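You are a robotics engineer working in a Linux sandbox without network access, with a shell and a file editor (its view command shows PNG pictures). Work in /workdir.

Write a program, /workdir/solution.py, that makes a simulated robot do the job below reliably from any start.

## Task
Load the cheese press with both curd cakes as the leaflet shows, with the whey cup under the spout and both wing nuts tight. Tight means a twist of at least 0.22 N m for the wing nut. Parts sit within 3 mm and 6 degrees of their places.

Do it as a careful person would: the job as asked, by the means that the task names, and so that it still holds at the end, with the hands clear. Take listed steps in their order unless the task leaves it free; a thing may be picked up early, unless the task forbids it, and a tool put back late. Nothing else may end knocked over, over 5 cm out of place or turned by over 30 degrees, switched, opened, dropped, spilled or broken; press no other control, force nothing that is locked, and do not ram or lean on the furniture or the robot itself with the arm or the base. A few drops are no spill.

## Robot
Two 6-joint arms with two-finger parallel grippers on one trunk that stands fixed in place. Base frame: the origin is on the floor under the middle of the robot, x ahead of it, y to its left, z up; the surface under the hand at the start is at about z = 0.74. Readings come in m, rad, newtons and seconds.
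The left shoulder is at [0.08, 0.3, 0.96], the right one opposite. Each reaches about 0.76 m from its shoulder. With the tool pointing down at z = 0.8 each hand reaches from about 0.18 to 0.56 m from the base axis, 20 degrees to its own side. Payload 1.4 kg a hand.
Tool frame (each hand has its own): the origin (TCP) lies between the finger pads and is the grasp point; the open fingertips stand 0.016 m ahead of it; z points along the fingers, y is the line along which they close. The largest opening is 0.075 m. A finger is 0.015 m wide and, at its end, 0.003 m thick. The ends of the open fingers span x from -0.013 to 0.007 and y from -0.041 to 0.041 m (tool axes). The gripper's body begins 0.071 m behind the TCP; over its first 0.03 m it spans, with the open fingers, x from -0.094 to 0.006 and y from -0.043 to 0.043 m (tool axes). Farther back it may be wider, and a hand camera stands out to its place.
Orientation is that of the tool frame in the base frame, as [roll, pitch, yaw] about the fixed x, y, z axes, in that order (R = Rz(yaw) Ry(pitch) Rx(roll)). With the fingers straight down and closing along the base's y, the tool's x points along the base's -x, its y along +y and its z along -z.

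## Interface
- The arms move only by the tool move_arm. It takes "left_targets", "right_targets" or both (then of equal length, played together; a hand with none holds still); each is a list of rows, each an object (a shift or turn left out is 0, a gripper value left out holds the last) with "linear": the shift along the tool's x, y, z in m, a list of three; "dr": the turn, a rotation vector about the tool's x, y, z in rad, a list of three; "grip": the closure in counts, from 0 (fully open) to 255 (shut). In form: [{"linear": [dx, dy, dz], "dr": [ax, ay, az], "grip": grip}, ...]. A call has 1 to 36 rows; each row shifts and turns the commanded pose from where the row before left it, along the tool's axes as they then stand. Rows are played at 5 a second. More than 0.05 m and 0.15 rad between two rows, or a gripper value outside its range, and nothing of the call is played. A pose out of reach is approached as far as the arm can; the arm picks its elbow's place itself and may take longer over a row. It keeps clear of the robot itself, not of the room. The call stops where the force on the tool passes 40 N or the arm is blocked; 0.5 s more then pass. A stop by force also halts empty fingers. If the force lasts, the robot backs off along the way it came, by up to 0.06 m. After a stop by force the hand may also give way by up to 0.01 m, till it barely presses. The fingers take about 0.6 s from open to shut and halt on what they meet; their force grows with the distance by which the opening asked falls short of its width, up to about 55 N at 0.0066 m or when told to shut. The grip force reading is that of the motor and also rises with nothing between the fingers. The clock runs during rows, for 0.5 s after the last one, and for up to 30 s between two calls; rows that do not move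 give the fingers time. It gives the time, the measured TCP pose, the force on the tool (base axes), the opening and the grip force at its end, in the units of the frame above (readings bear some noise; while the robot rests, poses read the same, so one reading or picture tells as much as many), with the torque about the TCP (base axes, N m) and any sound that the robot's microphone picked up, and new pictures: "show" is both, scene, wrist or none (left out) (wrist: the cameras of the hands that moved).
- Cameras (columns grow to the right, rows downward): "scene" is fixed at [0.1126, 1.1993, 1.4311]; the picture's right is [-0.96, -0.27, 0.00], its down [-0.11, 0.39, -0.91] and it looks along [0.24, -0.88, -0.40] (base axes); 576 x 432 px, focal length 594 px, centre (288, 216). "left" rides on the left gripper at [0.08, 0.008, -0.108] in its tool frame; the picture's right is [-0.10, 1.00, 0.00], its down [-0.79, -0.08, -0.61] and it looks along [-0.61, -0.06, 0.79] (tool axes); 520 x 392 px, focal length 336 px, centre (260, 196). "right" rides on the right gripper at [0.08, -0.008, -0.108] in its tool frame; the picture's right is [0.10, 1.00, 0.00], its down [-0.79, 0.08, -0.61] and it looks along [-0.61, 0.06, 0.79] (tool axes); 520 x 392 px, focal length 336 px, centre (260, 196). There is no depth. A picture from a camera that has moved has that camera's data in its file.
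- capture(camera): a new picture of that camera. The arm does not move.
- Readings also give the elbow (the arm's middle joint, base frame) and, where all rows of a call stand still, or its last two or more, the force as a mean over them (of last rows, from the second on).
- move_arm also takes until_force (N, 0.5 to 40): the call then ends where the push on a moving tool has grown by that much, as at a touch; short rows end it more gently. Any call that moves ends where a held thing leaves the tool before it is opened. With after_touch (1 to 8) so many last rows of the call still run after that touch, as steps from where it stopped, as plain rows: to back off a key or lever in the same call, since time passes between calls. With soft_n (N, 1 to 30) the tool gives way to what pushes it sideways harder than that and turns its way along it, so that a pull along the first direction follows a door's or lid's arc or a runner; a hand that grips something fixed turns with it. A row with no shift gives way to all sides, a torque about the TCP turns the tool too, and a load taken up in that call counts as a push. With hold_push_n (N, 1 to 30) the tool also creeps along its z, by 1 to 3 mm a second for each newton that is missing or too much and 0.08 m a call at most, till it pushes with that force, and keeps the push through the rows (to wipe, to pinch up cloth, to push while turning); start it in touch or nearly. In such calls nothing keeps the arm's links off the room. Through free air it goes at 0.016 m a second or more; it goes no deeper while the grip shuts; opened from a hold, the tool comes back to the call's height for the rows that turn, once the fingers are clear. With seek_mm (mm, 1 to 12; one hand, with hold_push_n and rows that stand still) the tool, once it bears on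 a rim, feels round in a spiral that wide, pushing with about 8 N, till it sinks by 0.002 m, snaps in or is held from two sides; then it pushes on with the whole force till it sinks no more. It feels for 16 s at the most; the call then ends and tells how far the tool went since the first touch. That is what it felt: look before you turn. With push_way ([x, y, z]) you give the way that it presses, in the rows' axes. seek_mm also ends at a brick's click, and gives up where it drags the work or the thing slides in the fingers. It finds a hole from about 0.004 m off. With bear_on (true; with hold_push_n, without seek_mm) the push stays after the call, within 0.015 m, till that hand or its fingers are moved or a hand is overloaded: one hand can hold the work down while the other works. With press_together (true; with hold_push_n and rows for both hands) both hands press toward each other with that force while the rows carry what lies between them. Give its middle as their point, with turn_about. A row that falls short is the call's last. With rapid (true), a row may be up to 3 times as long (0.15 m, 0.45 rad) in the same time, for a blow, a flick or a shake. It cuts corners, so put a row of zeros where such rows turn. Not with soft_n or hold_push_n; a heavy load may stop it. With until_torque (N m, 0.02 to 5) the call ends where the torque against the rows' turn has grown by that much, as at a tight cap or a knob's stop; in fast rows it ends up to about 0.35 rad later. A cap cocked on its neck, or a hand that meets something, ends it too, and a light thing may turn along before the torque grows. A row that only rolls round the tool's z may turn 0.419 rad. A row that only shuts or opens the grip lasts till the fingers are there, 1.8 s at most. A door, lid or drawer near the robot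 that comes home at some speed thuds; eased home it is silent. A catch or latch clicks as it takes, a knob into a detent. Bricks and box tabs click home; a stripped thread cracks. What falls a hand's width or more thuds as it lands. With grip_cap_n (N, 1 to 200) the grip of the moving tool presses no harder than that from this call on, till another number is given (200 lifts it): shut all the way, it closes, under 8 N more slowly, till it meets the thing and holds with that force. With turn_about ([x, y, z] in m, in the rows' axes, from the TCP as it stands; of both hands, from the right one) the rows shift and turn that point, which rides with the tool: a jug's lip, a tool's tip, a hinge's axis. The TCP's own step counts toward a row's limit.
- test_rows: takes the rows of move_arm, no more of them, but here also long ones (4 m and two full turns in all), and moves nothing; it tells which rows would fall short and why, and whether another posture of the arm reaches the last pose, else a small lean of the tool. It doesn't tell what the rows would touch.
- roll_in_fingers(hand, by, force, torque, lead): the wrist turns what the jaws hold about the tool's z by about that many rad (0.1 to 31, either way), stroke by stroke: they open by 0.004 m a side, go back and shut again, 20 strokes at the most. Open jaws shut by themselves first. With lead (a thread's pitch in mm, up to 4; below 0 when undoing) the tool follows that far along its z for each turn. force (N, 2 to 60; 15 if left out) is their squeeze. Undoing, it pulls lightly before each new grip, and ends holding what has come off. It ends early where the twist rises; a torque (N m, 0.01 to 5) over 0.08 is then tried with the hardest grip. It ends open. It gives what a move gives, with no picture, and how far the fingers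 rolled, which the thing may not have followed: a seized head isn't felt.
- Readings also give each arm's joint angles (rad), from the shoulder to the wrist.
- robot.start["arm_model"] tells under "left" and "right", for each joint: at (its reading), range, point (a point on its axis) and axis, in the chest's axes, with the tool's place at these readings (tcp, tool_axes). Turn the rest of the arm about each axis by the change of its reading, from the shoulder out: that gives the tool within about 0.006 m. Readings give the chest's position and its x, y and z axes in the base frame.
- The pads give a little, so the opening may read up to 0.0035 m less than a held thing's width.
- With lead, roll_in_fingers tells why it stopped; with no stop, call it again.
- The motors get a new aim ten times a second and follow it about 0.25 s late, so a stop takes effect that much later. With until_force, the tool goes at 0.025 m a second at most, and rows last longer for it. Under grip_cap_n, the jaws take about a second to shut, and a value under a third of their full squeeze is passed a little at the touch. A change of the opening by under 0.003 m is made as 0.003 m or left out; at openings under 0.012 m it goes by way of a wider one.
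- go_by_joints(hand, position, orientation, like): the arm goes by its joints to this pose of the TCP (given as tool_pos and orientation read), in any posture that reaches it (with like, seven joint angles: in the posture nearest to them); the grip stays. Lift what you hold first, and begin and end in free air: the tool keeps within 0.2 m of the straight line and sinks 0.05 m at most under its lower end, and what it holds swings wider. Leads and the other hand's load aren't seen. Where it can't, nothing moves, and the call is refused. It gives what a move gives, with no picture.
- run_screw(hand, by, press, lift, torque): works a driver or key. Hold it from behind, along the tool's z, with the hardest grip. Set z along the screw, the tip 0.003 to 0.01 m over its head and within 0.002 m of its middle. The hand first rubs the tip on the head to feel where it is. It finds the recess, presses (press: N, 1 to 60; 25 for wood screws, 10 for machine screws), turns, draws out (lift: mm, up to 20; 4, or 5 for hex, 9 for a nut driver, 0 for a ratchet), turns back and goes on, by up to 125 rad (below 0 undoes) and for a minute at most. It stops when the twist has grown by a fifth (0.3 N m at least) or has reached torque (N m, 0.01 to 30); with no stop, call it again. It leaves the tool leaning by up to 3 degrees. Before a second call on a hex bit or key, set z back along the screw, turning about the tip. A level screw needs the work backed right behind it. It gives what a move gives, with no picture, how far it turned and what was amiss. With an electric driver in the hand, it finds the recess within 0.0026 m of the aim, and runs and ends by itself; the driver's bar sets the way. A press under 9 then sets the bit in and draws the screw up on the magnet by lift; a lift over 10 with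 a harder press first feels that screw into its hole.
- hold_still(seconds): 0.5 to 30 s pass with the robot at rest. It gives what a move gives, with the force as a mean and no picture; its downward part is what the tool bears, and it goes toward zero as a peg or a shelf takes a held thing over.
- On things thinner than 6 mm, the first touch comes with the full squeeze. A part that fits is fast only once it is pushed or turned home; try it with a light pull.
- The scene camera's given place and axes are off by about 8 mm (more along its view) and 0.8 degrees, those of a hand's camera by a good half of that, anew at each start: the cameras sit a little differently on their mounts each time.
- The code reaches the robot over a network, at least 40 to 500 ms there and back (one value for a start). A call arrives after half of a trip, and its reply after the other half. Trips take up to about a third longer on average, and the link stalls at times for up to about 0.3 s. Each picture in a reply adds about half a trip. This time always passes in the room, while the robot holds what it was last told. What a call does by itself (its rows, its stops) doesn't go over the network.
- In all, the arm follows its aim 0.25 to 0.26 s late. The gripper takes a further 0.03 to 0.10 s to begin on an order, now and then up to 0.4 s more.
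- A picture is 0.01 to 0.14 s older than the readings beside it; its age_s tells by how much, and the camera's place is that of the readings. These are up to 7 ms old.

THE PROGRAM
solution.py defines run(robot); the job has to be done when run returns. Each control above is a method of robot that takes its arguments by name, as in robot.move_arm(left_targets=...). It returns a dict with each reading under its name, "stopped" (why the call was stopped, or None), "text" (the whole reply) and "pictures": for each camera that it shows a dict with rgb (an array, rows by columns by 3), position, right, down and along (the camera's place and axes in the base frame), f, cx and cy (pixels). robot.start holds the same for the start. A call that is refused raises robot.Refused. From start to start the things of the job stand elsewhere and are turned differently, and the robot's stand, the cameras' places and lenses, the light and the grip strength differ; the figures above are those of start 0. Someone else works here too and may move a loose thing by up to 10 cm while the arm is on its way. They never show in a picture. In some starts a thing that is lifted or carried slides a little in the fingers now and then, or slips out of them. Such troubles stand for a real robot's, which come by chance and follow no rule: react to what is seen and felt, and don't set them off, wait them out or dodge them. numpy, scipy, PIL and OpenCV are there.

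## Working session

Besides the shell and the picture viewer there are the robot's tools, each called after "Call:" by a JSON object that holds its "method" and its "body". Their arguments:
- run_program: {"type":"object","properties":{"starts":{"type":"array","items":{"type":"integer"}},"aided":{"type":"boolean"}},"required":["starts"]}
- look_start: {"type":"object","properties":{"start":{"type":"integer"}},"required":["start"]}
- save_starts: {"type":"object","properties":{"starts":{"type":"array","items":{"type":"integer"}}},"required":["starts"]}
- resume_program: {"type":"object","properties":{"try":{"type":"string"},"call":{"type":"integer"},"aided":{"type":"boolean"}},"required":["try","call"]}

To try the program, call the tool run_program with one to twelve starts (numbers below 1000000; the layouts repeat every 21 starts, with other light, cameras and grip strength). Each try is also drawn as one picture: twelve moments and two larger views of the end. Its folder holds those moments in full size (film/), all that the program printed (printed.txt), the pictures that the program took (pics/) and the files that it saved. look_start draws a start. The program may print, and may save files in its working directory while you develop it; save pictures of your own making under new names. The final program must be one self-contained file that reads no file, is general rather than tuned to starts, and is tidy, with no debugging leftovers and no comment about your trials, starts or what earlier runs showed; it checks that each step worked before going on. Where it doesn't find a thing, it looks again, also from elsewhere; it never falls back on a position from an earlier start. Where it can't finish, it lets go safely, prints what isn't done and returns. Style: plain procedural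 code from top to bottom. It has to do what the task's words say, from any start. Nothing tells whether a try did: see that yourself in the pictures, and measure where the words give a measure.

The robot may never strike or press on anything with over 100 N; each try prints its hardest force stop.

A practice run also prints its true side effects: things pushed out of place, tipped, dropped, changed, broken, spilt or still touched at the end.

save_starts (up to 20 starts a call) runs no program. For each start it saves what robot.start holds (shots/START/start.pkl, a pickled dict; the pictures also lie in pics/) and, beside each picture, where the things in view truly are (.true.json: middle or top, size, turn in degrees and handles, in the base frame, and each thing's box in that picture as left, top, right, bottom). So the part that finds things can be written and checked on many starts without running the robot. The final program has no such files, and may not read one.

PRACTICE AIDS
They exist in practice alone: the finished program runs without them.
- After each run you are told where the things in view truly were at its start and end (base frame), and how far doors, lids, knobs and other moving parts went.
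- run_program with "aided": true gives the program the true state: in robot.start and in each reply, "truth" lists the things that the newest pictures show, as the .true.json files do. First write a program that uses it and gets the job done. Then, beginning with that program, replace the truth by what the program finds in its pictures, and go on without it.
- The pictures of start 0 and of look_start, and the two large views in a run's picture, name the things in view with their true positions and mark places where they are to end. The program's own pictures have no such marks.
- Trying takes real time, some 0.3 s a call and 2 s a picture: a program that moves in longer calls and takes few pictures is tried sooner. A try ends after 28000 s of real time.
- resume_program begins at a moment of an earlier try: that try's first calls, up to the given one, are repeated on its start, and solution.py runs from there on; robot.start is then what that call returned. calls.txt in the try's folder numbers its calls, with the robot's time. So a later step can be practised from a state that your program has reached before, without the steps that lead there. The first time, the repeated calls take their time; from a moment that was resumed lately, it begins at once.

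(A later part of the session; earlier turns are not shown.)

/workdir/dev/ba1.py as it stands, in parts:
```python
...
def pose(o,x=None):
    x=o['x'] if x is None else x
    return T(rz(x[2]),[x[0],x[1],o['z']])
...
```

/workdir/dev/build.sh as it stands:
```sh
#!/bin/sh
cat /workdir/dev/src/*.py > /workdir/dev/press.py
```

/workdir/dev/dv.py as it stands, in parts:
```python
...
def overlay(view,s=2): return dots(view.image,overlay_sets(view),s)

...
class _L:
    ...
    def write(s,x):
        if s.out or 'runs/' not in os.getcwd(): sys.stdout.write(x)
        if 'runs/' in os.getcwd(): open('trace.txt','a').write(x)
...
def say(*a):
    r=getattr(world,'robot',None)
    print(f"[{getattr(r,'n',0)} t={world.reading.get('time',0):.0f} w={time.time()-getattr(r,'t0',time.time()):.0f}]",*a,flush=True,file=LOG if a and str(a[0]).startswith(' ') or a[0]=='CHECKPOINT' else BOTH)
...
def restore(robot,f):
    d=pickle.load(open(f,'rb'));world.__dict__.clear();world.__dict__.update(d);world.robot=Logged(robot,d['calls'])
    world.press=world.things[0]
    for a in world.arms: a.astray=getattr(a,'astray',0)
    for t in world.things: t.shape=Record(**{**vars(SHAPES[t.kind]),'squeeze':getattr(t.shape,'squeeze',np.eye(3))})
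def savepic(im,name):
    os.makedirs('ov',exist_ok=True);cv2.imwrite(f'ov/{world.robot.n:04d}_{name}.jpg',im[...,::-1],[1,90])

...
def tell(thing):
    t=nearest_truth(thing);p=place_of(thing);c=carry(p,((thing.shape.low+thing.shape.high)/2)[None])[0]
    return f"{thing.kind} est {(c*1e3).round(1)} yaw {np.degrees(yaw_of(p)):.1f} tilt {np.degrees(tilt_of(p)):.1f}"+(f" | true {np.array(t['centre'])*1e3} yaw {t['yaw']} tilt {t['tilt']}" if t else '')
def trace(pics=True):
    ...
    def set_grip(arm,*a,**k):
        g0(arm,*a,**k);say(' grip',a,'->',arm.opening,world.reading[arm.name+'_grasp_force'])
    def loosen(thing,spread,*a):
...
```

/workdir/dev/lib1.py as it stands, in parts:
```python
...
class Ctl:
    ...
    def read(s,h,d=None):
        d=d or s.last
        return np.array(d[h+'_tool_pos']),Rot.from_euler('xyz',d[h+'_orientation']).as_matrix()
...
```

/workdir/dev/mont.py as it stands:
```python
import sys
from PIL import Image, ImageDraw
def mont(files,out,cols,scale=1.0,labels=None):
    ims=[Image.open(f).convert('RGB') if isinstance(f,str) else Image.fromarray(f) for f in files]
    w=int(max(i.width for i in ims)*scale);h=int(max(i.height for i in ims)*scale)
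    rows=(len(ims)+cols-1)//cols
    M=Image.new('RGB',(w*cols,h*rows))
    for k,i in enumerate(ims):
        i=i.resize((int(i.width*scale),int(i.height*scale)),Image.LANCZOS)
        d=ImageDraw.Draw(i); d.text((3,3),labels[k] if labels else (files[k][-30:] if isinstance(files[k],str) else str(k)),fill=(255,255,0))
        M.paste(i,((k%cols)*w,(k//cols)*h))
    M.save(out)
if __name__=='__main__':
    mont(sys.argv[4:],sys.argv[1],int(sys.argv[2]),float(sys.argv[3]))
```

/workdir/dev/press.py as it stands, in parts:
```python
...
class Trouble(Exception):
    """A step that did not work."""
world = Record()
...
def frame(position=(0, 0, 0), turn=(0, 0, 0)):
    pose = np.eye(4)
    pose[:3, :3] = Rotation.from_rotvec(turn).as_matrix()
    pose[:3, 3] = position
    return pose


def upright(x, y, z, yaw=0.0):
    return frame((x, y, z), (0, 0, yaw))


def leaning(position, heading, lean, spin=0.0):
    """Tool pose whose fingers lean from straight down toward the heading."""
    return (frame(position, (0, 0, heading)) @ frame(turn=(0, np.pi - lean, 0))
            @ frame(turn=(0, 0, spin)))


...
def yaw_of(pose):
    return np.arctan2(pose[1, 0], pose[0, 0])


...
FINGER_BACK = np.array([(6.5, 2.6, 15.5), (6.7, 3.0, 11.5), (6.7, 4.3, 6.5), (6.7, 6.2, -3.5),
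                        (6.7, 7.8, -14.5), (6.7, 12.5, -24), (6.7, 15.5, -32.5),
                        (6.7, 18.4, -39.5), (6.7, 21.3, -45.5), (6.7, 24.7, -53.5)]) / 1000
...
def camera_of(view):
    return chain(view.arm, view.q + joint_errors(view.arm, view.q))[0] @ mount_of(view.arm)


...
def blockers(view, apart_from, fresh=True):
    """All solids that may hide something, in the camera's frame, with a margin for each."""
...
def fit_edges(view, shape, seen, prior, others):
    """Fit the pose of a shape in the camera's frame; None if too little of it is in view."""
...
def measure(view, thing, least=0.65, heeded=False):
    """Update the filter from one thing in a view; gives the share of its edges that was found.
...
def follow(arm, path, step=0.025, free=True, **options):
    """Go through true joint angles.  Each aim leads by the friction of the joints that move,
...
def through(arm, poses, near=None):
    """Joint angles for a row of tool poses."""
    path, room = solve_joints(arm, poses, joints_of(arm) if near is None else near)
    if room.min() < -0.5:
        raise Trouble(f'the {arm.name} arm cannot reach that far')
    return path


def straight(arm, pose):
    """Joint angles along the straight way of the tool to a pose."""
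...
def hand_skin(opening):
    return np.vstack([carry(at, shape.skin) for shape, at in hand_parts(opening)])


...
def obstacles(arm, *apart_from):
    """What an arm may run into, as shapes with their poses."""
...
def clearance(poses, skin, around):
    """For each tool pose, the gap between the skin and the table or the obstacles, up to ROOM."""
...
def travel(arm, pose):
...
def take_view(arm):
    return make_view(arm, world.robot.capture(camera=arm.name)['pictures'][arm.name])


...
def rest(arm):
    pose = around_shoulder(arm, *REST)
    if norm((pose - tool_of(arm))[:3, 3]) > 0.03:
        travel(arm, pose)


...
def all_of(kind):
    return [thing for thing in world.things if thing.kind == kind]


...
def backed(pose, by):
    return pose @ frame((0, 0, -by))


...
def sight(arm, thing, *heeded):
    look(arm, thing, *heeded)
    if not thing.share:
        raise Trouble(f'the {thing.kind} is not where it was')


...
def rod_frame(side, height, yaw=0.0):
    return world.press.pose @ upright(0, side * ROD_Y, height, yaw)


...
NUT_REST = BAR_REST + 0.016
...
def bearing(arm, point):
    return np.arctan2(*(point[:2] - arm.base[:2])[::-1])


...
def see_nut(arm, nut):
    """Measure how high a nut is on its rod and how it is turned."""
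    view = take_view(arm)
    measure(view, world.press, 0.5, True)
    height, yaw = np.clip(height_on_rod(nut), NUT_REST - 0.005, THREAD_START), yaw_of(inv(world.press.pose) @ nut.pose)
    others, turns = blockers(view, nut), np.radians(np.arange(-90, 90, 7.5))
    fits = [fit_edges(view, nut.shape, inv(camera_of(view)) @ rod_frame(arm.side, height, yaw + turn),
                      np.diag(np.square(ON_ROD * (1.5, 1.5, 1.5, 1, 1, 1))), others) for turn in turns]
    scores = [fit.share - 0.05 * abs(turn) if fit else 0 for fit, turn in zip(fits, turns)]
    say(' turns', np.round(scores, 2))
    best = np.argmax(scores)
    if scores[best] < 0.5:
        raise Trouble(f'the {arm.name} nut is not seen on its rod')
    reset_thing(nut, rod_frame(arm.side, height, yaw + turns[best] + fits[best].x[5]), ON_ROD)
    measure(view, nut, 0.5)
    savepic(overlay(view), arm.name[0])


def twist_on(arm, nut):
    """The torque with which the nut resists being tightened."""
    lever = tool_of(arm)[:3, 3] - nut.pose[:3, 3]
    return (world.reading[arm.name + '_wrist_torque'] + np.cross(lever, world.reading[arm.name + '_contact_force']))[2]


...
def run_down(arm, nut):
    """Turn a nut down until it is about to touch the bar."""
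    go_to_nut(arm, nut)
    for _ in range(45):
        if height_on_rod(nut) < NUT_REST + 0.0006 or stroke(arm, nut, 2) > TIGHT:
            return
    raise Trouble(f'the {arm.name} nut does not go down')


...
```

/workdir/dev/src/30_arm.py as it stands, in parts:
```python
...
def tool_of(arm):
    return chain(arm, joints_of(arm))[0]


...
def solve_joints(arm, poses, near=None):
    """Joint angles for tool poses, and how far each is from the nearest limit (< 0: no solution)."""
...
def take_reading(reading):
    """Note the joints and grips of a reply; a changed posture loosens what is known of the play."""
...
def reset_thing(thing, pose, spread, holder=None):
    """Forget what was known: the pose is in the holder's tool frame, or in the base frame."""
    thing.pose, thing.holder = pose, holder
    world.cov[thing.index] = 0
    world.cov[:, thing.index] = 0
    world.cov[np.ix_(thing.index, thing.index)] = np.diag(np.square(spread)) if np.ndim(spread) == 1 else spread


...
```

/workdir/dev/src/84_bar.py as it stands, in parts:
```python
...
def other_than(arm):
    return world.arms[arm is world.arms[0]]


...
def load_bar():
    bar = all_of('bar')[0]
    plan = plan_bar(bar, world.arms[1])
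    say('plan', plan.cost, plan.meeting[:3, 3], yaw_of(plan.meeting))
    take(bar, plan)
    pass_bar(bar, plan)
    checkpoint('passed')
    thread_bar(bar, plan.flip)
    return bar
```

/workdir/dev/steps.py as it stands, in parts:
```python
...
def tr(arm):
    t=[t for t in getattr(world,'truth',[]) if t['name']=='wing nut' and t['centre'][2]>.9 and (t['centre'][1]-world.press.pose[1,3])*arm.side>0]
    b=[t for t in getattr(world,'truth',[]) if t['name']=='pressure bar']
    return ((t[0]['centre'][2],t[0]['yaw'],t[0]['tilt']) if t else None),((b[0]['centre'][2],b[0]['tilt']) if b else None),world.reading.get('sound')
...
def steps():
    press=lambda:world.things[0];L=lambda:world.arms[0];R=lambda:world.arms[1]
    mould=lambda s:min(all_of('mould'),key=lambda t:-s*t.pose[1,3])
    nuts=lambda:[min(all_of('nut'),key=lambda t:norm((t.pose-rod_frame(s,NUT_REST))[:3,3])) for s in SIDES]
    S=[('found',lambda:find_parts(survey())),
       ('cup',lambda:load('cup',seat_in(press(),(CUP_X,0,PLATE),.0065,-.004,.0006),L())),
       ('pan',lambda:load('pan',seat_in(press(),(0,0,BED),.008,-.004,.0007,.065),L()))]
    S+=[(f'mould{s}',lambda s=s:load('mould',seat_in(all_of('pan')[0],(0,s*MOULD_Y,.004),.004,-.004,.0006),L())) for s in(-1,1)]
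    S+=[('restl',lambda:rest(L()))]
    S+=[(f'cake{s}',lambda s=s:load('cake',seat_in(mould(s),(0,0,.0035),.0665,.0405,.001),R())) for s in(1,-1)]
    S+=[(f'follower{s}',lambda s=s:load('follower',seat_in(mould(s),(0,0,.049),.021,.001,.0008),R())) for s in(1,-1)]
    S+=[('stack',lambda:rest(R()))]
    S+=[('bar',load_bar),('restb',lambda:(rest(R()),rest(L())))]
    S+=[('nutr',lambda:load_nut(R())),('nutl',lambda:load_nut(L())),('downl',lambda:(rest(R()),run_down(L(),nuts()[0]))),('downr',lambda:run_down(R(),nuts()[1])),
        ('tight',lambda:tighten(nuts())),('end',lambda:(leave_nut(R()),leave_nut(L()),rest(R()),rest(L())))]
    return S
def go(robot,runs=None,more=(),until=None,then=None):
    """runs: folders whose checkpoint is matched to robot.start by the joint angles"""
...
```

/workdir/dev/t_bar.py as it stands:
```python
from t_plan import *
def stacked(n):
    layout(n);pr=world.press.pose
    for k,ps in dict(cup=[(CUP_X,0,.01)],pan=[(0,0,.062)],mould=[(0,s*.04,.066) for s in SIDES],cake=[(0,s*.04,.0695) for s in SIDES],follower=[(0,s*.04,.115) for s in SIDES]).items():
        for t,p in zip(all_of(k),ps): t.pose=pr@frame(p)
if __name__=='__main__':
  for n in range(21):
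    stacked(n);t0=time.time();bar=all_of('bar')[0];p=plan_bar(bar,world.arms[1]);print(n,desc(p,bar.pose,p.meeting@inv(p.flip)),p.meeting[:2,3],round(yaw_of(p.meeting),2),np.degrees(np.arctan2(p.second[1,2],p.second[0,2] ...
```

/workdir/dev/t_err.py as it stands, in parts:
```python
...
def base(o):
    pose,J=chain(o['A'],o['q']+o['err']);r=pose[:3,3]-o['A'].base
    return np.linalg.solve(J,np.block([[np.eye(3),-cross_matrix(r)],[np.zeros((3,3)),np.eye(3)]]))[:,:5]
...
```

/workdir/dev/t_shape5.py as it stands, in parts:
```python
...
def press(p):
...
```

```bash
cd /workdir/runs/025_start3; grep -n 'free' trace.txt | head -48 | awk '{print $1,$2,$11,$(NF-5),$(NF-4),$(NF-1),$NF}' | tr '\n' ';' | cut -c1-2500; echo; awk -F'[][ ]' '$2>=795' trace.txt | grep -v 'grip\|CHECK\|twist' | sed 's/ t=[0-9]* w=[0-9]*//' | cut -c1-175
```

```text
10:[454 t=812 18.1 yaw 19.0 0.1927 0.05;16:[461 t=827 -68.5 yaw -69.0 0.1925 0.05;22:[468 t=844 -162.2 yaw -161.0 0.1927 0.06;28:[475 t=860 112.0 yaw 111.0 0.1921 0.05;34:[482 t=877 18.0 yaw 19.0 0.1916 0.06;40:[489 t=893 -67.9 yaw -69.0 0.1912 0.03;46:[496 t=909 -162.2 yaw -161.0 0.1912 0.06;52:[503 t=925 112.0 yaw 111.0 0.1907 0.05;58:[510 t=942 18.2 yaw 19.0 0.1903 0.1;64:[517 t=958 yaw yaw -69.0 0.1904 0.03;70:[524 t=974 -162.4 yaw -162.0 0.1901 0.07;76:[531 t=990 111.8 yaw 111.0 0.1903 0.05;82:[538 t=1006 17.7 yaw 18.0 0.1897 0.05;88:[545 t=1022 -68.5 yaw -69.0 0.1889 0.06;94:[552 t=1039 -161.9 yaw -161.0 0.1887 0.02;100:[559 t=1055 111.8 yaw 111.0 0.1884 0.01;106:[566 t=1072 17.9 yaw 19.0 0.188 0.03;112:[573 t=1088 -68.4 yaw -69.0 0.1879 0.03;118:[580 t=1104 yaw yaw -161.0 0.1873 0.05;124:[587 t=1120 111.5 yaw 111.0 0.1872 0.01;130:[594 t=1137 17.9 yaw 19.0 0.1869 0.06;136:[601 t=1152 yaw yaw -69.0 0.1863 0.03;142:[608 t=1169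 -162.3 yaw -161.0 0.1862 0.04;148:[615 t=1185 111.7 yaw 111.0 0.1861 0.02;154:[622 t=1201 17.6 yaw 19.0 0.1855 0.05;164:[634 t=1224 ] yaw -116.0 0.1923 0.06;170:[641 t=1240 yaw yaw 156.0 0.1922 0.06;176:[648 t=1256 yaw yaw 64.0 0.192 0.02;182:[655 t=1272 yaw yaw -24.0 0.1918 0.08;188:[662 t=1289 yaw yaw -116.0 0.1914 0.05;194:[669 t=1305 yaw yaw 156.0 0.1907 0.03;200:[676 t=1322 yaw yaw 64.0 0.1907 0.02;206:[683 t=1338 yaw yaw -25.0 0.1904 0.01;212:[690 t=1355 yaw yaw -116.0 0.1903 0.01;218:[697 t=1372 yaw yaw 156.0 0.19 0.07;224:[704 t=1388 yaw yaw 63.0 0.1898 0.03;230:[711 t=1404 yaw yaw -24.0 0.1893 0.03;236:[718 t=1421 yaw yaw -116.0 0.1888 0.04;242:[725 t=1437 yaw yaw 156.0 0.1887 0.04;248:[732 t=1454 yaw yaw 64.0 0.1884 0.01;254:[739 t=1470 yaw yaw -24.0 0.1881 0.04;260:[746 t=1486 yaw yaw -117.0 0.1877 0.0;266:[753 t=1502 yaw yaw 156.0 0.1881 0.03;272:[760 t=1519 yaw yaw 64.0 0.1875 0.02;278:[767 t=1535 yaw yaw -25.0 0.1874 0.06;284:[774 t=1552 yaw yaw -116.0 0.1871 0.02;290:[781 t=1568 yaw yaw 156.0 0.1863 0.03;296:[788 t=1584 yaw yaw 66.0 0.1857 0.19;

[795]    -26 -25.3 0.313 [-1.7, -1.1, 0.9] 0.0156 ((0.936, -4.0, 0), (0.917, 0), None)
[799]  turns [0.29 0.27 0.32 0.3  0.33 0.33 0.28 0.31 0.29 0.27 0.33 0.32 0.34 0.36 0.44 0.8  0.43 0.51 0.37 0.32 0.36 0.27 0.31 0.31]
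[799]  free nut est [ 532.3 -100.9  936.6] yaw -4.0 tilt 0.0 | true [ 538. -100.  936.] yaw -4.0 tilt 0 0.1858 0.31
[801]  stroke right [-4.01 22.85] 0.0168
[806]    -26 -25.2 0.465 [-0.2, -1.8, 0.4] 0.0158 ((0.936, -4.0, 0), (0.917, 0), None)
[810]  turns [0.23 0.23 0.31 0.24 0.25 0.3  0.26 0.23 0.33 0.28 0.3  0.32 0.38 0.41 0.48 0.79 0.37 0.45 0.36 0.48 0.28 0.28 0.21 0.16]
[810]  free nut est [ 532.3 -101.   936.3] yaw -4.0 tilt 0.0 | true [ 538. -100.  936.] yaw -4.0 tilt 0 0.1855 0.46
[812]  stroke left [ 17.57 -23.07] 0.0167
[813]    6 6.9 0.051 [-0.5, -0.1, 0.6] 0.0153 ((0.936, 21.0, 0), (0.917, 0), None)
[814]    -5 -4.1 0.12 [-1.5, 0.2, -0.3] 0.0153 ((0.936, 13.0, 0), (0.917, 0), None)
[815]    -16 -15.6 0.02 [0.1, 0.0, 1.0] 0.0154 ((0.936, 2.0, 0), (0.917, 0), None)
[816]    -27 -26.6 0.054 [-2.8, 0.1, 1.3] 0.0154 ((0.936, -9.0, 0), (0.917, 0), None)
[817]    -38 -37.7 0.013 [0.0, 0.8, 2.1] 0.0154 ((0.936, -20.0, 0), (0.917, 0), None)
[818]    -49 -48.7 0.052 [-0.4, 1.5, 0.7] 0.0154 ((0.936, -31.0, 0), (0.917, 0), None)
[819]    -61 -59.6 0.104 [-2.5, 0.1, -0.2] 0.0154 ((0.936, -42.0, 0), (0.917, 0), None)
[820]    -72 -70.6 0.219 [-4.5, -0.2, -0.6] 0.0155 ((0.936, -52.0, 0), (0.917, 0), None)
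[824]  turns [0.25 0.33 0.39 0.31 0.3  0.33 0.33 0.36 0.39 0.35 0.42 0.39 0.39 0.49 0.94 0.76 0.55 0.4  0.54 0.37 0.44 0.38 0.3  0.25]
[824]  free nut est [532.   98.8 936.3] yaw -52.0 tilt 0.0 | true [538. 100. 936.] yaw -52.0 tilt 0 0.1855 0.22
[826]  stroke right [-4.03 22.84] 0.0168
[827]    -15 -14.6 -0.017 [1.0, -0.9, -0.2] 0.0164 ((0.936, -4.0, 0), (0.917, 0), None)
[832]    -26 -25.3 0.291 [2.3, -2.1, 0.0] 0.0157 ((0.935, -4.0, 0), (0.917, 0), None)
[836]  turns [0.15 0.28 0.28 0.24 0.31 0.32 0.26 0.29 0.33 0.29 0.33 0.35 0.35 0.37 0.5  0.83 0.35 0.55 0.29 0.4  0.33 0.32 0.22 0.17]
[836]  free nut est [ 532.3 -100.9  936.2] yaw -3.9 tilt 0.0 | true [ 538. -100.  936.] yaw -4.0 tilt 0 0.1854 0.29
[838]  stroke left [-51.98 -23.08] 0.0167
[839]    -62 -61.0 -0.104 [-1.6, 1.2, 1.0] 0.0164 ((0.936, -52.0, 0), (0.917, 0), None)
[840]    -72 -71.2 0.067 [0.4, -0.4, 1.2] 0.0156 ((0.936, -54.0, 0), (0.917, 0), None)
[844]  turns [0.28 0.25 0.28 0.33 0.34 0.3  0.26 0.33 0.39 0.37 0.38 0.38 0.42 0.47 0.93 0.87 0.54 0.48 0.61 0.32 0.26 0.4  0.3  0.31]
[844]  free nut est [532.   98.9 936.2] yaw -52.9 tilt 0.0 | true [538. 100. 936.] yaw -53.0 tilt 0 0.1854 0.07
[846]  stroke right [-3.91 22.85] 0.0168
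[847]    -15 -14.6 -0.047 [0.4, 0.7, -0.1] 0.0164 ((0.936, -4.0, 0), (0.917, 0), None)
[852]    -26 -25.1 0.327 [0.5, -2.6, -0.6] 0.0157 ((0.935, -4.0, 0), (0.917, 0), None)
[856]  turns [0.24 0.29 0.26 0.26 0.28 0.35 0.27 0.31 0.31 0.32 0.34 0.32 0.38 0.33 0.44 0.79 0.51 0.49 0.3  0.48 0.39 0.29 0.21 0.26]
[856]  free nut est [ 532.4 -100.9  936.5] yaw -3.5 tilt 0.0 | true [ 538. -100.  936.] yaw -4.0 tilt 0 0.1857 0.33
[858]  stroke left [-52.9  -23.07] 0.0167
[859]    -62 -61.9 0.004 [0.2, 0.8, 0.0] 0.0155 ((0.936, -47.0, 0), (0.917, 0), None)
[860]    -72 -70.7 0.091 [-1.3, 0.6, -0.3] 0.0155 ((0.936, -52.0, 0), (0.917, 0), None)
[864]  turns [0.24 0.25 0.3  0.35 0.39 0.37 0.34 0.44 0.44 0.38 0.39 0.38 0.34 0.45 0.97 0.95 0.49 0.49 0.58 0.32 0.37 0.38 0.31 0.26]
[864]  free nut est [532.1  98.9 936.1] yaw -51.6 tilt 0.0 | true [538. 100. 936.] yaw -52.0 tilt 0 0.1854 0.09
[866]  stroke right [-3.47 22.85] 0.0168
[867]    -15 -14.4 -0.011 [-0.6, -0.9, 0.0] 0.0165 ((0.936, -4.0, 0), (0.917, 0), None)
[868]    -26 -25.6 -0.01 [-0.8, -1.0, 0.5] 0.0158 ((0.936, -5.0, 0), (0.917, 0), None)
[872]  turns [0.28 0.29 0.29 0.3  0.3  0.29 0.26 0.33 0.3  0.38 0.29 0.32 0.36 0.38 0.48 0.87 0.36 0.56 0.42 0.49 0.36 0.3  0.26 0.33]
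[872]  free nut est [ 532.4 -101.   936.6] yaw -5.0 tilt 0.0 | true [ 538. -100.  936.] yaw -5.0 tilt 0 0.1858 -0.01
[874]  stroke left [-51.61 -23.07] 0.0167
[875]    -62 -61.1 -0.021 [-1.6, 0.8, 0.0] 0.0155 ((0.936, -45.0, 0), (0.917, 0), None)
[876]    -72 -70.7 0.145 [-2.1, -0.7, 0.5] 0.0155 ((0.936, -52.0, 0), (0.917, 0), None)
[880]  turns [0.29 0.26 0.3  0.34 0.4  0.41 0.32 0.36 0.41 0.41 0.37 0.44 0.4  0.33 0.76 0.93 0.56 0.47 0.61 0.21 0.4  0.41 0.25 0.24]
[880]  free nut est [532.   98.9 935.9] yaw -51.4 tilt 0.0 | true [538. 100. 936.] yaw -52.0 tilt 0 0.1852 0.14
[882]  stroke right [-4.97 22.84] 0.0168
[883]    -15 -15.0 -0.063 [0.1, 0.4, -0.3] 0.0165 ((0.936, -5.0, 0), (0.917, 0), None)
[884]    -26 -25.3 0.033 [0.4, -0.8, 0.0] 0.0157 ((0.936, -5.0, 0), (0.917, 0), None)
[888]  turns [0.3  0.31 0.25 0.32 0.37 0.31 0.32 0.33 0.35 0.35 0.29 0.31 0.37 0.39 0.58 0.81 0.37 0.51 0.35 0.43 0.43 0.33 0.32 0.28]
[888]  free nut est [ 532.4 -100.9  936.8] yaw -4.2 tilt 0.0 | true [ 538. -100.  936.] yaw -5.0 tilt 0 0.186 0.03
[890]  stroke left [-51.39 -23.07] 0.0167
[891]    -62 -61.5 -0.041 [-1.5, 2.3, 2.2] 0.0064 ((0.936, -64.0, 0), (0.917, 0), None)
[895]  turns [0.25 0.27 0.32 0.31 0.34 0.33 0.35 0.38 0.38 0.43 0.51 0.53 0.92 0.49 0.42 0.43 0.55 0.56 0.44 0.33 0.32 0.39 0.29 0.18]
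[895]  free nut est [532.1  98.9 936. ] yaw -63.7 tilt 0.0 | true [538. 100. 936.] yaw -64.0 tilt 0 0.1852 -0.04
[897]  stroke right [-4.2  22.85] 0.0168
[898]    -15 -14.6 -0.051 [0.1, -1.1, 0.6] 0.0165 ((0.936, -5.0, 0), (0.917, 0), None)
[899]    -26 -25.3 0.199 [-1.0, -2.1, -0.1] 0.0158 ((0.936, -5.0, 0), (0.917, 0), None)
[903]  turns [0.22 0.33 0.3  0.3  0.29 0.34 0.28 0.31 0.35 0.36 0.36 0.25 0.42 0.34 0.48 0.75 0.39 0.45 0.43 0.43 0.4  0.24 0.28 0.26]
[903]  free nut est [ 532.3 -101.   936.3] yaw -4.5 tilt 0.0 | true [ 538. -100.  936.] yaw -5.0 tilt 0 0.1855 0.2
[905]  stroke left [ 26.31 -23.07] 0.0425
[906]    15 16.0 0.191 [-1.8, 0.7, -0.2] 0.0424 ((0.936, -64.0, 0), (0.917, 0), None)
[907] FAILED Trouble('the left arm stopped in row 6 (left hand): the held thing left the tool; the commanded pose is now the measured one') ['<lambda>:22', 'tighten:1589', 'st
```

```bash
cd /workdir/dev; cat > t_nut.py <<'EOF'
from t_bar import *
for n in (0,2,14):
  stacked(n);bar=all_of('bar')[0];bar.pose=world.press.pose@upright(0,0,BAR_REST,np.pi/2)
  for t,s in zip(all_of('nut'),SIDES): t.pose=rod_frame(s,NUT_REST)
  for arm,nut in zip(world.arms,all_of('nut')):
    mid=bearing(arm,nut.pose[:3,3]);out=[]
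    for lean in (65,70,75,80,85):
        hs=np.arange(-100,101,2)
        poses=np.array([upright(*nut.pose[:3,3],mid+np.radians(h))@leaning((.021,0,.004),0,np.radians(lean))@frame((-.0065,0,-.0155)) for h in hs])
        q,room=solve_joints(arm,poses);ok=room>0
        sk=hand_skin(.06);c=clearance(poses[ok],sk[sk[:,2]<-.05],obstacles(arm,nut))
        out.append(f'{lean}:{hs[ok].min()}..{hs[ok].max()} c{c.min()*1e3:.0f}')
    print(n,arm.name,round(np.degrees(mid)),*out)
print(arm.limits)
EOF
python t_nut.py
```

```text
0 left -23 65:-74..74 c30 70:-74..74 c27 75:-74..74 c21 80:-74..74 c15 85:-70..70 c10
0 right 23 65:-74..74 c30 70:-74..74 c27 75:-74..74 c21 80:-74..74 c15 85:-70..70 c10
2 left -17 65:-76..76 c20 70:-76..76 c19 75:-74..74 c21 80:-74..74 c15 85:-68..68 c10
2 right 28 65:-72..72 c30 70:-72..72 c27 75:-74..74 c21 80:-72..72 c15 85:-70..70 c10
14 left -21 65:-66..66 c30 70:-68..68 c27 75:-70..70 c21 80:-70..70 c15 85:-70..70 c10
14 right 21 65:-66..66 c30 70:-68..68 c27 75:-70..70 c21 80:-70..70 c15 85:-70..70 c10
[[-2.58 -1.54  0.03 -1.54  0.03 -2.06]
 [ 3.02  2.06  3.05  1.54  3.11  2.06]]
```

```bash
cd /workdir/dev; cat > src/86_nuts.py <<'EOF'
# ---------------------------------------------------------------- the wing nuts

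THREAD_START = 0.192
ON_ROD = np.array([0.0004, 0.0004, 0.0005, 0.003, 0.003, 0.03])
LOOKING, TURNING = 0.84, 1.36
SWING = 1.18
ON_HUB = 0.0205
TIGHT = 0.38


def bearing(arm, point):
    return np.arctan2(*(point[:2] - arm.base[:2])[::-1])


def heading_of(arm):
    return np.arctan2(*tool_of(arm)[1::-1, 2])


def gap_under(nut):
    return (inv(world.bar.pose) @ nut.pose)[2, 3] - 0.016


def around_nut(nut, heading, lean, height):
    """The tool with both wings of a nut between its fingers, and their tips so high over its foot."""
    return upright(*nut.pose[:3, 3], heading) @ leaning((0.021, 0, height), 0, lean) @ frame(-FINGER_BACK[0] * (1, 0, 1))


def swing(arm, nut, heading, lean, height):
    """Carry the fingers round a nut."""
    now = (heading_of(arm), np.arccos(-tool_of(arm)[2, 2]))
    stops = np.linspace(now, (heading, lean), int(norm(np.subtract(now, (heading, lean))) / 0.2) + 2)[1:]
    follow(arm, through(arm, [around_nut(nut, *stop, height) for stop in stops]), 0.033, free=False)


def see_nut(arm, nut):
    """Measure how high a nut is on its rod and how it is turned."""
    view = take_view(arm)
    measure(view, world.press, 0.5, True)
    measure(view, world.bar, 0.5, True)
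    on_press = inv(world.press.pose) @ nut.pose
    height, yaw = min(on_press[2, 3], THREAD_START), yaw_of(on_press)
    others, turns = blockers(view, nut), np.radians(np.arange(-90, 90, 7.5))
    fits = [fit_edges(view, nut.shape, inv(camera_of(view)) @ rod_frame(arm.side, height, yaw + turn),
                      np.diag(np.square(ON_ROD * (1.5, 1.5, 1.5, 1, 1, 1))), others) for turn in turns]
    scores = [fit.share - 0.05 * abs(turn) if fit else 0 for fit, turn in zip(fits, turns)]
    say(' turns', np.round(np.sort(scores)[::-1][:4], 2), np.degrees(turns[np.argsort(scores)[::-1][:4]]))
    best = np.argmax(scores)
    if scores[best] < 0.5:
        raise Trouble(f'the {arm.name} nut is not seen on its rod')
    reset_thing(nut, rod_frame(arm.side, height, yaw + turns[best] + fits[best].x[5]), ON_ROD)
    measure(view, nut, 0.5)
    savepic(overlay(view), arm.name[0])


def twist_on(arm, nut):
    """The torque with which the nut resists being tightened."""
    twists = []
    for _ in range(4):
        take_reading(world.robot.hold_still(seconds=0.5))
        lever = tool_of(arm)[:3, 3] - nut.pose[:3, 3]
        twists.append((world.reading[arm.name + '_wrist_torque'] + np.cross(lever, world.reading[arm.name + '_contact_force']))[2])
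    return np.mean(twists)


def stroke(arm, nut):
    """Turn a nut by up to half a turn; tells whether it is tight.  The fingers shut on the wings
    at a slant and swing round.  A tight nut pries them apart, so their squeeze limits the twist."""
    middle = bearing(arm, nut.pose[:3, 3])
    end = middle - SWING
    heading = min(end + 0.2 + (yaw_of(nut.pose) - 0.6 - end - 0.2) % np.pi, middle + SWING)
    step = 0.45 if gap_under(nut) < 0.0015 else 3
    height = 0.002 if gap_under(nut) > 0.006 else 0.004
    swing(arm, nut, heading, TURNING, 0.005)
    force, tight = 15, False
    set_grip(arm, 0, force)
    say(' stroke', arm.name, np.degrees([heading, yaw_of(nut.pose)]), arm.opening, tr(arm))
    while True:
        if arm.opening < ON_HUB and heading > end:
            heading = max(heading - step, end)
            swing(arm, nut, heading, TURNING, height)
            say('  ', round(np.degrees(heading)), round(np.degrees(heading_of(arm)), 1), world.reading[arm.name + '_wrist_torque'][2], world.reading[arm.name + '_contact_force'], arm.opening, tr(arm))
            continue
        if arm.opening < ON_HUB:
            break
        twist = twist_on(arm, nut)
        say('   twist', force, round(twist, 3), arm.opening, world.reading[arm.name + '_grasp_force'], tr(arm))
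        tight = twist > TIGHT
        if tight or force > 50:
            break
        force *= 1.3
        set_grip(arm, 0, force)
    nut.pose = upright(*nut.pose[:3, 3], heading_of(arm) + np.arcsin(min(arm.opening / 0.046, 1)))
    set_grip(arm, 0.06)
    swing(arm, nut, middle, LOOKING, 0.007)
    see_nut(arm, nut)
    say(' free', tell(nut), round(gap_under(nut), 4), tight)
    return tight


def screw(arm, nut, gap=-1.0):
    """Turn a nut down till it is tight, or till it is so near to the bar."""
    rest(other_than(arm))
    set_grip(arm, 0.06)
    travel(arm, backed(around_nut(nut, bearing(arm, nut.pose[:3, 3]), LOOKING, 0.007), 0.06))
    sight(arm, nut)
    follow(arm, straight(arm, backed(tool_of(arm), -0.06)), 0.012)
    see_nut(arm, nut)
    for _ in range(30):
        if gap_under(nut) < gap or stroke(arm, nut):
            return follow(arm, straight(arm, backed(tool_of(arm), 0.06)), 0.012)
    raise Trouble(f'the {arm.name} nut does not go down')
EOF
python - <<'EOF'
p='steps.py';s=open(p).read()
a=s.index("('downl'");b=s.index("    return S")
s=s[:a]+"""('downl',lambda:screw(L(),nuts()[0],.0012)),('tightr',lambda:screw(R(),nuts()[1])),
        ('tightl',lambda:screw(L(),nuts()[0])),('checkr',lambda:screw(R(),nuts()[1])),('end',lambda:(rest(R()),rest(L())))]
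"""+s[b:]
s=s.replace("rod_frame(s,NUT_REST)","rod_frame(s,.19)")
open(p,'w').write(s)
p='dv.py';s=open(p).read()
s=s.replace("    world.press=world.things[0]\n","    world.press=world.things[0];world.bar=all_of('bar')[0]\n")
open(p,'w').write(s)
p='src/84_bar.py';s=open(p).read()
s=s.replace("    bar = all_of('bar')[0]\n","    bar = world.bar = all_of('bar')[0]\n")
open(p,'w').write(s)
EOF
sh build.sh
```

```text
(no output)
```

Call:
{"method": "resume_program", "body": {"try": "023_start3", "call": 441, "aided": true}}

```text
start 3: the program ran to its end; ended at 1531 s after 275 calls; force stops 0; side effects: none; picture: runs/026_start3/film.png
truly, at the start (base frame, m): whey pan middle [0.557, 0.231, 0.749], turned -91.0 degrees; cheese mould middle [0.333, 0.226, 0.775], turned -74.0 degrees; curd cake middle [0.367, -0.18, 0.774], turned -84.0 degrees; wooden follower middle [0.509, -0.181, 0.767], turned -89.0 degrees; cheese mould middle [0.449, 0.21, 0.775], turned -91.0 degrees; curd cake middle [0.377, -0.263, 0.774], turned -84.0 degrees; wooden follower middle [0.614, -0.313, 0.767], turned -98.0 degrees; pressure bar middle [0.543, -0.384, 0.748], turned -2.0 degrees; whey cup middle [0.54, 0.435, 0.762], turned -80.0 degrees; wing nut middle [0.389, -0.479, 0.751], turned -80.0 degrees; wing nut middle [0.638, -0.464, 0.751], turned -77.0 degrees; curd board middle [0.372, -0.222, 0.746], turned -84.0 degrees
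truly, at the end (base frame, m): whey pan middle [0.523, 0.0, 0.811], turned -91.0 degrees; cheese mould middle [0.538, 0.041, 0.841], turned -5.0 degrees; wooden follower middle [0.537, -0.039, 0.882], turned -140.0 degrees; cheese mould middle [0.537, -0.04, 0.841], turned -81.0 degrees; wooden follower middle [0.538, 0.04, 0.882], turned -48.0 degrees; pressure bar middle [0.538, -0.001, 0.917], turned 90.0 degrees; whey cup middle [0.447, 0.0, 0.772], turned -66.0 degrees; wing nut middle [0.538, 0.1, 0.936], turned 66.0 degrees; wing nut middle [0.538, -0.1, 0.936], turned -43.0 degrees; curd board middle [0.372, -0.222, 0.746], turned -84.0 degrees
[441 t=788 w=0] resumed /workdir/runs/023_start3/ck_nutl.pkl 0.0
```

```bash
cd /workdir/runs/026_start3; grep -v 'grip\|look\|turns' trace.txt | sed 's/ w=[0-9]*//; s/, None)//' | cut -c1-150 | awk 'NR<22 || /CHECK/ || NR>34' | grep -v 'free.*0\.00[3-9][0-9]* False' | head -150
```

```text
[441 t=788] resumed /workdir/runs/023_start3/ck_nutl.pkl 0.0
[447 t=799]  LOOSEN bar
[449 t=808]  stroke left [26.2  60.58] 0.0158 ((0.944, 41.0, 0), (0.917, 0)
[450 t=814]    -91 -90.9 0.01 [3.7, -0.6, 0.6] 0.0157 ((0.943, -74.0, 0), (0.917, 0)
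[455 t=829]  stroke left [ 44.5  -73.54] 0.0211 ((0.943, -110.0, 0), (0.917, 0)
[459 t=834]    twist 15 -0.02 0.0158 14.1 ((0.943, -120.0, 0), (0.917, 0)
[461 t=841]    -91 -90.9 -0.01 [-0.3, -0.6, -0.9] 0.0157 ((0.943, 106.0, 0), (0.917, 0)
[466 t=857]  stroke left [ 44.52 -73.63] 0.0157 ((0.942, 60.0, 0), (0.917, 0)
[467 t=864]    -91 -90.7 -0.02 [-1.6, -2.6, 0.3] 0.0157 ((0.942, -75.0, 0), (0.917, 0)
[472 t=880]  stroke left [ 44.52 -73.79] 0.0154 ((0.942, -120.0, 0), (0.917, 0)
[473 t=886]    -91 -91.0 0.0 [3.6, -1.2, 0.7] 0.0153 ((0.941, 104.0, 0), (0.917, 0)
[478 t=901]  stroke left [ 44.52 -74.43] 0.0243 ((0.941, 75.0, 0), (0.917, 0)
[482 t=905]    twist 15 0.046 0.0155 12.9 ((0.941, 60.0, 0), (0.917, 0)
[484 t=913]    -91 -90.9 0.03 [0.8, -1.7, -0.3] 0.0154 ((0.941, -75.0, 0), (0.917, 0)
[489 t=930]  stroke left [ 44.52 -73.76] 0.0154 ((0.941, -120.0, 0), (0.917, 0)
[490 t=936]    -91 -90.8 -0.02 [-1.4, -2.5, -0.2] 0.0154 ((0.94, 105.0, 0), (0.917, 0)
[519 t=1043]  stroke left [ 44.53 -74.07] 0.0155 ((0.937, 60.0, 0), (0.917, 0)
[520 t=1049]    -91 -90.8 0.01 [3.5, -1.0, -0.1] 0.0155 ((0.937, -75.0, 0), (0.917, 0)
[523 t=1056]  free nut est [532.2  98.8 938. ] yaw -73.9 tilt 0.0 | true [538. 100. 937.] yaw -75.0 tilt 0 0.0018 False
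[525 t=1065]  stroke left [ 44.54 -73.9 ] 0.0153 ((0.937, -120.0, 0), (0.917, 0)
[526 t=1072]    -91 -91.0 0.02 [-1.2, -1.5, -0.8] 0.0153 ((0.936, 105.0, 0), (0.917, 0)
[529 t=1078]  free nut est [532.1  98.7 937.3] yaw -74.5 tilt 0.0 | true [538. 100. 936.] yaw 105.0 tilt 0 0.0011 False
[530 t=1082] CHECKPOINT downl
[536 t=1093]  LOOSEN bar
[538 t=1103]  stroke right [ 85.47 -60.15] 0.0153 ((0.943, -79.0, 0), (0.917, 0)
[539 t=1110]    -45 -45.3 0.0 [0.7, 0.1, 0.2] 0.0153 ((0.942, 151.0, 0), (0.917, 0)
[544 t=1126]  stroke right [ 90.44 -28.64] 0.0178 ((0.942, 112.0, 0), (0.917, 0)
[545 t=1132]    -45 -45.4 0.08 [0.8, -1.9, -1.0] 0.0055 ((0.942, -44.0, 0), (0.917, 0)
[550 t=1149]  stroke right [ 90.43 -41.93] 0.0157 ((0.941, -74.0, 0), (0.917, 0)
[551 t=1155]    -45 -44.8 -0.01 [1.6, -2.9, 0.2] 0.0157 ((0.941, 152.0, 0), (0.917, 0)
[556 t=1172]  stroke right [ 90.43 -27.62] 0.0157 ((0.941, 106.0, 0), (0.917, 0)
[557 t=1178]    -45 -45.0 0.0 [1.5, 0.3, 0.0] 0.0157 ((0.94, -28.0, 0), (0.917, 0)
[562 t=1195]  stroke right [ 90.43 -27.46] 0.0157 ((0.94, -74.0, 0), (0.917, 0)
[563 t=1201]    -45 -45.0 0.01 [1.1, -1.9, 0.1] 0.0157 ((0.94, 152.0, 0), (0.917, 0)
[568 t=1218]  stroke right [ 90.43 -27.41] 0.0155 ((0.94, 106.0, 0), (0.917, 0)
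[569 t=1224]    -45 -45.3 0.03 [2.6, 3.7, 1.7] 0.0156 ((0.939, -29.0, 0), (0.917, 0)
[574 t=1240]  stroke right [ 90.42 -27.41] 0.0209 ((0.939, -64.0, 0), (0.917, 0)
[578 t=1244]    twist 15 -0.003 0.0157 13.6 ((0.939, -74.0, 0), (0.917, 0)
[580 t=1252]    -45 -44.7 0.04 [-0.2, -2.5, -0.6] 0.0155 ((0.938, 152.0, 0), (0.917, 0)
[585 t=1267]  stroke right [ 90.43 -27.49] 0.0155 ((0.938, 108.0, 0), (0.917, 0)
[586 t=1274]    -45 -45.5 -0.01 [4.1, 0.2, 0.1] 0.0053 ((0.938, -44.0, 0), (0.917, 0)
[589 t=1280]  free nut est [ 532.6 -101.3  938.9] yaw -41.7 tilt 0.0 | true [ 538. -100.  938.] yaw -44.0 tilt 0 0.0025 False
[591 t=1290]  stroke right [ 90.41 -41.73] 0.0158 ((0.938, -74.0, 0), (0.917, 0)
[592 t=1296]    -45 -44.9 0.02 [2.1, -0.6, 0.4] 0.0158 ((0.937, 152.0, 0), (0.917, 0)
[595 t=1303]  free nut est [ 532.6 -101.2  938.5] yaw -27.4 tilt 0.0 | true [ 538. -100.  937.] yaw 152.0 tilt 0 0.0021 False
[597 t=1312]  stroke right [ 90.42 -27.43] 0.0237 ((0.937, 121.0, 0), (0.917, 0)
[601 t=1316]    twist 15 0.019 0.0151 13.1 ((0.937, 106.0, 0), (0.917, 0)
[603 t=1324]    -45 -45.2 -0.03 [1.7, -2.1, -0.2] 0.015 ((0.937, -30.0, 0), (0.917, 0)
[606 t=1330]  free nut est [ 532.6 -101.2  938. ] yaw -28.9 tilt 0.0 | true [ 538. -100.  937.] yaw -30.0 tilt 0 0.0015 False
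[608 t=1339]  stroke right [ 90.42 -28.91] 0.0172 ((0.936, -70.0, 0), (0.917, 0)
[609 t=1345]    -45 -45.0 0.03 [1.2, 2.3, 0.4] 0.0156 ((0.936, 152.0, 0), (0.917, 0)
[612 t=1352]  free nut est [ 532.6 -101.2  937.3] yaw -27.4 tilt 0.0 | true [ 538. -100.  936.] yaw 151.0 tilt 0 0.0009 False
[614 t=1361]  stroke right [ 90.42 -27.38] 0.0156 ((0.936, 106.0, 0), (0.917, 0)
[615 t=1364]    65 65.4 0.07 [0.2, -0.2, -0.4] 0.0156 ((0.936, 82.0, 0), (0.917, 0)
[616 t=1366]    39 40.0 0.15 [-0.8, -1.3, 1.3] 0.0156 ((0.936, 57.0, 0), (0.917, 0)
[617 t=1369]    13 13.8 0.05 [-2.5, -0.2, -0.2] 0.0156 ((0.936, 30.0, 0), (0.917, 0)
[618 t=1372]    -13 -12.3 0.08 [-0.3, -0.8, -0.3] 0.0156 ((0.935, 4.0, 0), (0.917, 0)
[619 t=1374]    -38 -38.3 0.12 [2.3, 0.6, 0.8] 0.0156 ((0.935, -21.0, 0), (0.917, 0)
[620 t=1376]    -45 -44.8 0.27 [0.0, -0.3, -0.4] 0.0158 ((0.936, -27.0, 0), (0.917, 0)
[623 t=1382]  free nut est [ 532.6 -101.1  936.7] yaw -25.4 tilt 0.0 | true [ 538. -100.  936.] yaw -27.0 tilt 0 0.0003 False
[625 t=1390]  stroke right [ 90.42 -25.45] 0.0388 ((0.936, -27.0, 0), (0.917, 0)
[629 t=1395]    twist 15 0.242 0.0388 12.1 ((0.936, -27.0, 0), (0.917, 0)
[634 t=1400]    twist 19.5 0.274 0.0387 16.5 ((0.936, -27.0, 0), (0.917, 0)
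[639 t=1406]    twist 25.35 0.252 0.0378 23.4 ((0.935, -29.0, 0), (0.917, 0)
[644 t=1411]    twist 32.955000000000005 0.357 0.0368 31.0 ((0.935, -32.0, 0), (0.917, 0)
[649 t=1417]    twist 42.84150000000001 0.579 0.0357 36.2 ((0.935, -35.0, 0), (0.917, 0)
[652 t=1423]  free nut est [ 532.6 -101.1  936.4] yaw 146.1 tilt 0.0 | true [ 538. -100.  936.] yaw -35.0 tilt 0 -0.0 True
[653 t=1426] CHECKPOINT tightr
[659 t=1438]  LOOSEN bar
[661 t=1446]  stroke left [ 44.52 -74.3 ] 0.038 ((0.936, 105.0, 0), (0.917, 0)
[665 t=1451]    twist 15 0.175 0.0379 10.4 ((0.936, 104.0, 0), (0.917, 0)
[670 t=1456]    twist 19.5 0.242 0.0374 15.8 ((0.936, 103.0, 0), (0.917, 0)
[675 t=1461]    twist 25.35 0.295 0.0364 22.6 ((0.936, 101.0, 0), (0.917, 0)
[680 t=1467]    twist 32.955000000000005 0.364 0.0349 28.4 ((0.936, 97.0, 0), (0.917, 0)
[685 t=1472]    twist 42.84150000000001 0.643 0.0167 38.4 ((0.936, 65.0, 0), (0.917, 0)
[688 t=1479]  free nut est [532.3  98.9 937.1] yaw 65.3 tilt 0.0 | true [538. 100. 936.] yaw 65.0 tilt 0 0.0009 True
[689 t=1482] CHECKPOINT tightl
[697 t=1502]  stroke right [ 90.39 144.91] 0.0354 ((0.936, -36.0, 0), (0.917, 0)
[701 t=1506]    twist 15 0.227 0.0354 11.0 ((0.936, -36.0, 0), (0.917, 0)
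[706 t=1512]    twist 19.5 0.361 0.0352 16.0 ((0.936, -36.0, 0), (0.917, 0)
[711 t=1518]    twist 25.35 0.404 0.0324 25.7 ((0.935, -42.0, 0), (0.917, 0)
[714 t=1524]  LOOSEN bar
[714 t=1524]  free nut est [ 532.8 -101.   936.4] yaw 137.7 tilt 0.0 | true [ 538. -100.  936.] yaw -43.0 tilt 0 0.0 True
[715 t=1528] CHECKPOINT checkr
[716 t=1531] CHECKPOINT end
```

```bash
cd /workdir; cat > solution.py <<'EOF'
import sys; sys.path.insert(0,'/workdir/dev')
from steps import *
P.TIGHT=1.3
def over():
    arm=world.arms[0];nut=max(all_of('nut'),key=lambda t:t.pose[1,3]);s0=P.stroke;n=[0]
    def st(a,b): n[0]+=1;return s0(a,b) or n[0]>=3
    P.stroke=st;P.screw(arm,nut)
def run(robot): go(robot,['026_start3'],[('over',over)],then='over')
EOF
```

```text
(no output)
```

Call:
{"method": "resume_program", "body": {"try": "026_start3", "call": 716, "aided": true}}

```text
start 3: the program ran to its end; ended at 1680 s after 99 calls; force stops 0; side effects: none; picture: runs/027_start3/film.png
truly, at the start (base frame, m): whey pan middle [0.557, 0.231, 0.749], turned -91.0 degrees; cheese mould middle [0.333, 0.226, 0.775], turned -74.0 degrees; curd cake middle [0.367, -0.18, 0.774], turned -84.0 degrees; wooden follower middle [0.509, -0.181, 0.767], turned -89.0 degrees; cheese mould middle [0.449, 0.21, 0.775], turned -91.0 degrees; curd cake middle [0.377, -0.263, 0.774], turned -84.0 degrees; wooden follower middle [0.614, -0.313, 0.767], turned -98.0 degrees; pressure bar middle [0.543, -0.384, 0.748], turned -2.0 degrees; whey cup middle [0.54, 0.435, 0.762], turned -80.0 degrees; wing nut middle [0.389, -0.479, 0.751], turned -80.0 degrees; wing nut middle [0.638, -0.464, 0.751], turned -77.0 degrees; curd board middle [0.372, -0.222, 0.746], turned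 -84.0 degrees
truly, at the end (base frame, m): whey pan middle [0.523, 0.0, 0.811], turned -91.0 degrees; cheese mould middle [0.538, 0.041, 0.841], turned -5.0 degrees; wooden follower middle [0.537, -0.039, 0.882], turned -140.0 degrees; cheese mould middle [0.537, -0.04, 0.841], turned -81.0 degrees; wooden follower middle [0.538, 0.041, 0.882], turned -48.0 degrees; pressure bar middle [0.538, -0.001, 0.917], turned 90.0 degrees; whey cup middle [0.447, 0.0, 0.772], turned -66.0 degrees; wing nut middle [0.538, 0.1, 0.936], turned -69.0 degrees; wing nut middle [0.538, -0.1, 0.936], turned -41.0 degrees; curd board middle [0.372, -0.222, 0.746], turned -84.0 degrees; press leaflet middle [0.753, 0.007, 0.873], turned -86.0 degrees
[716 t=1531 w=0] resumed /workdir/runs/026_start3/ck_end.pkl 0.0
```

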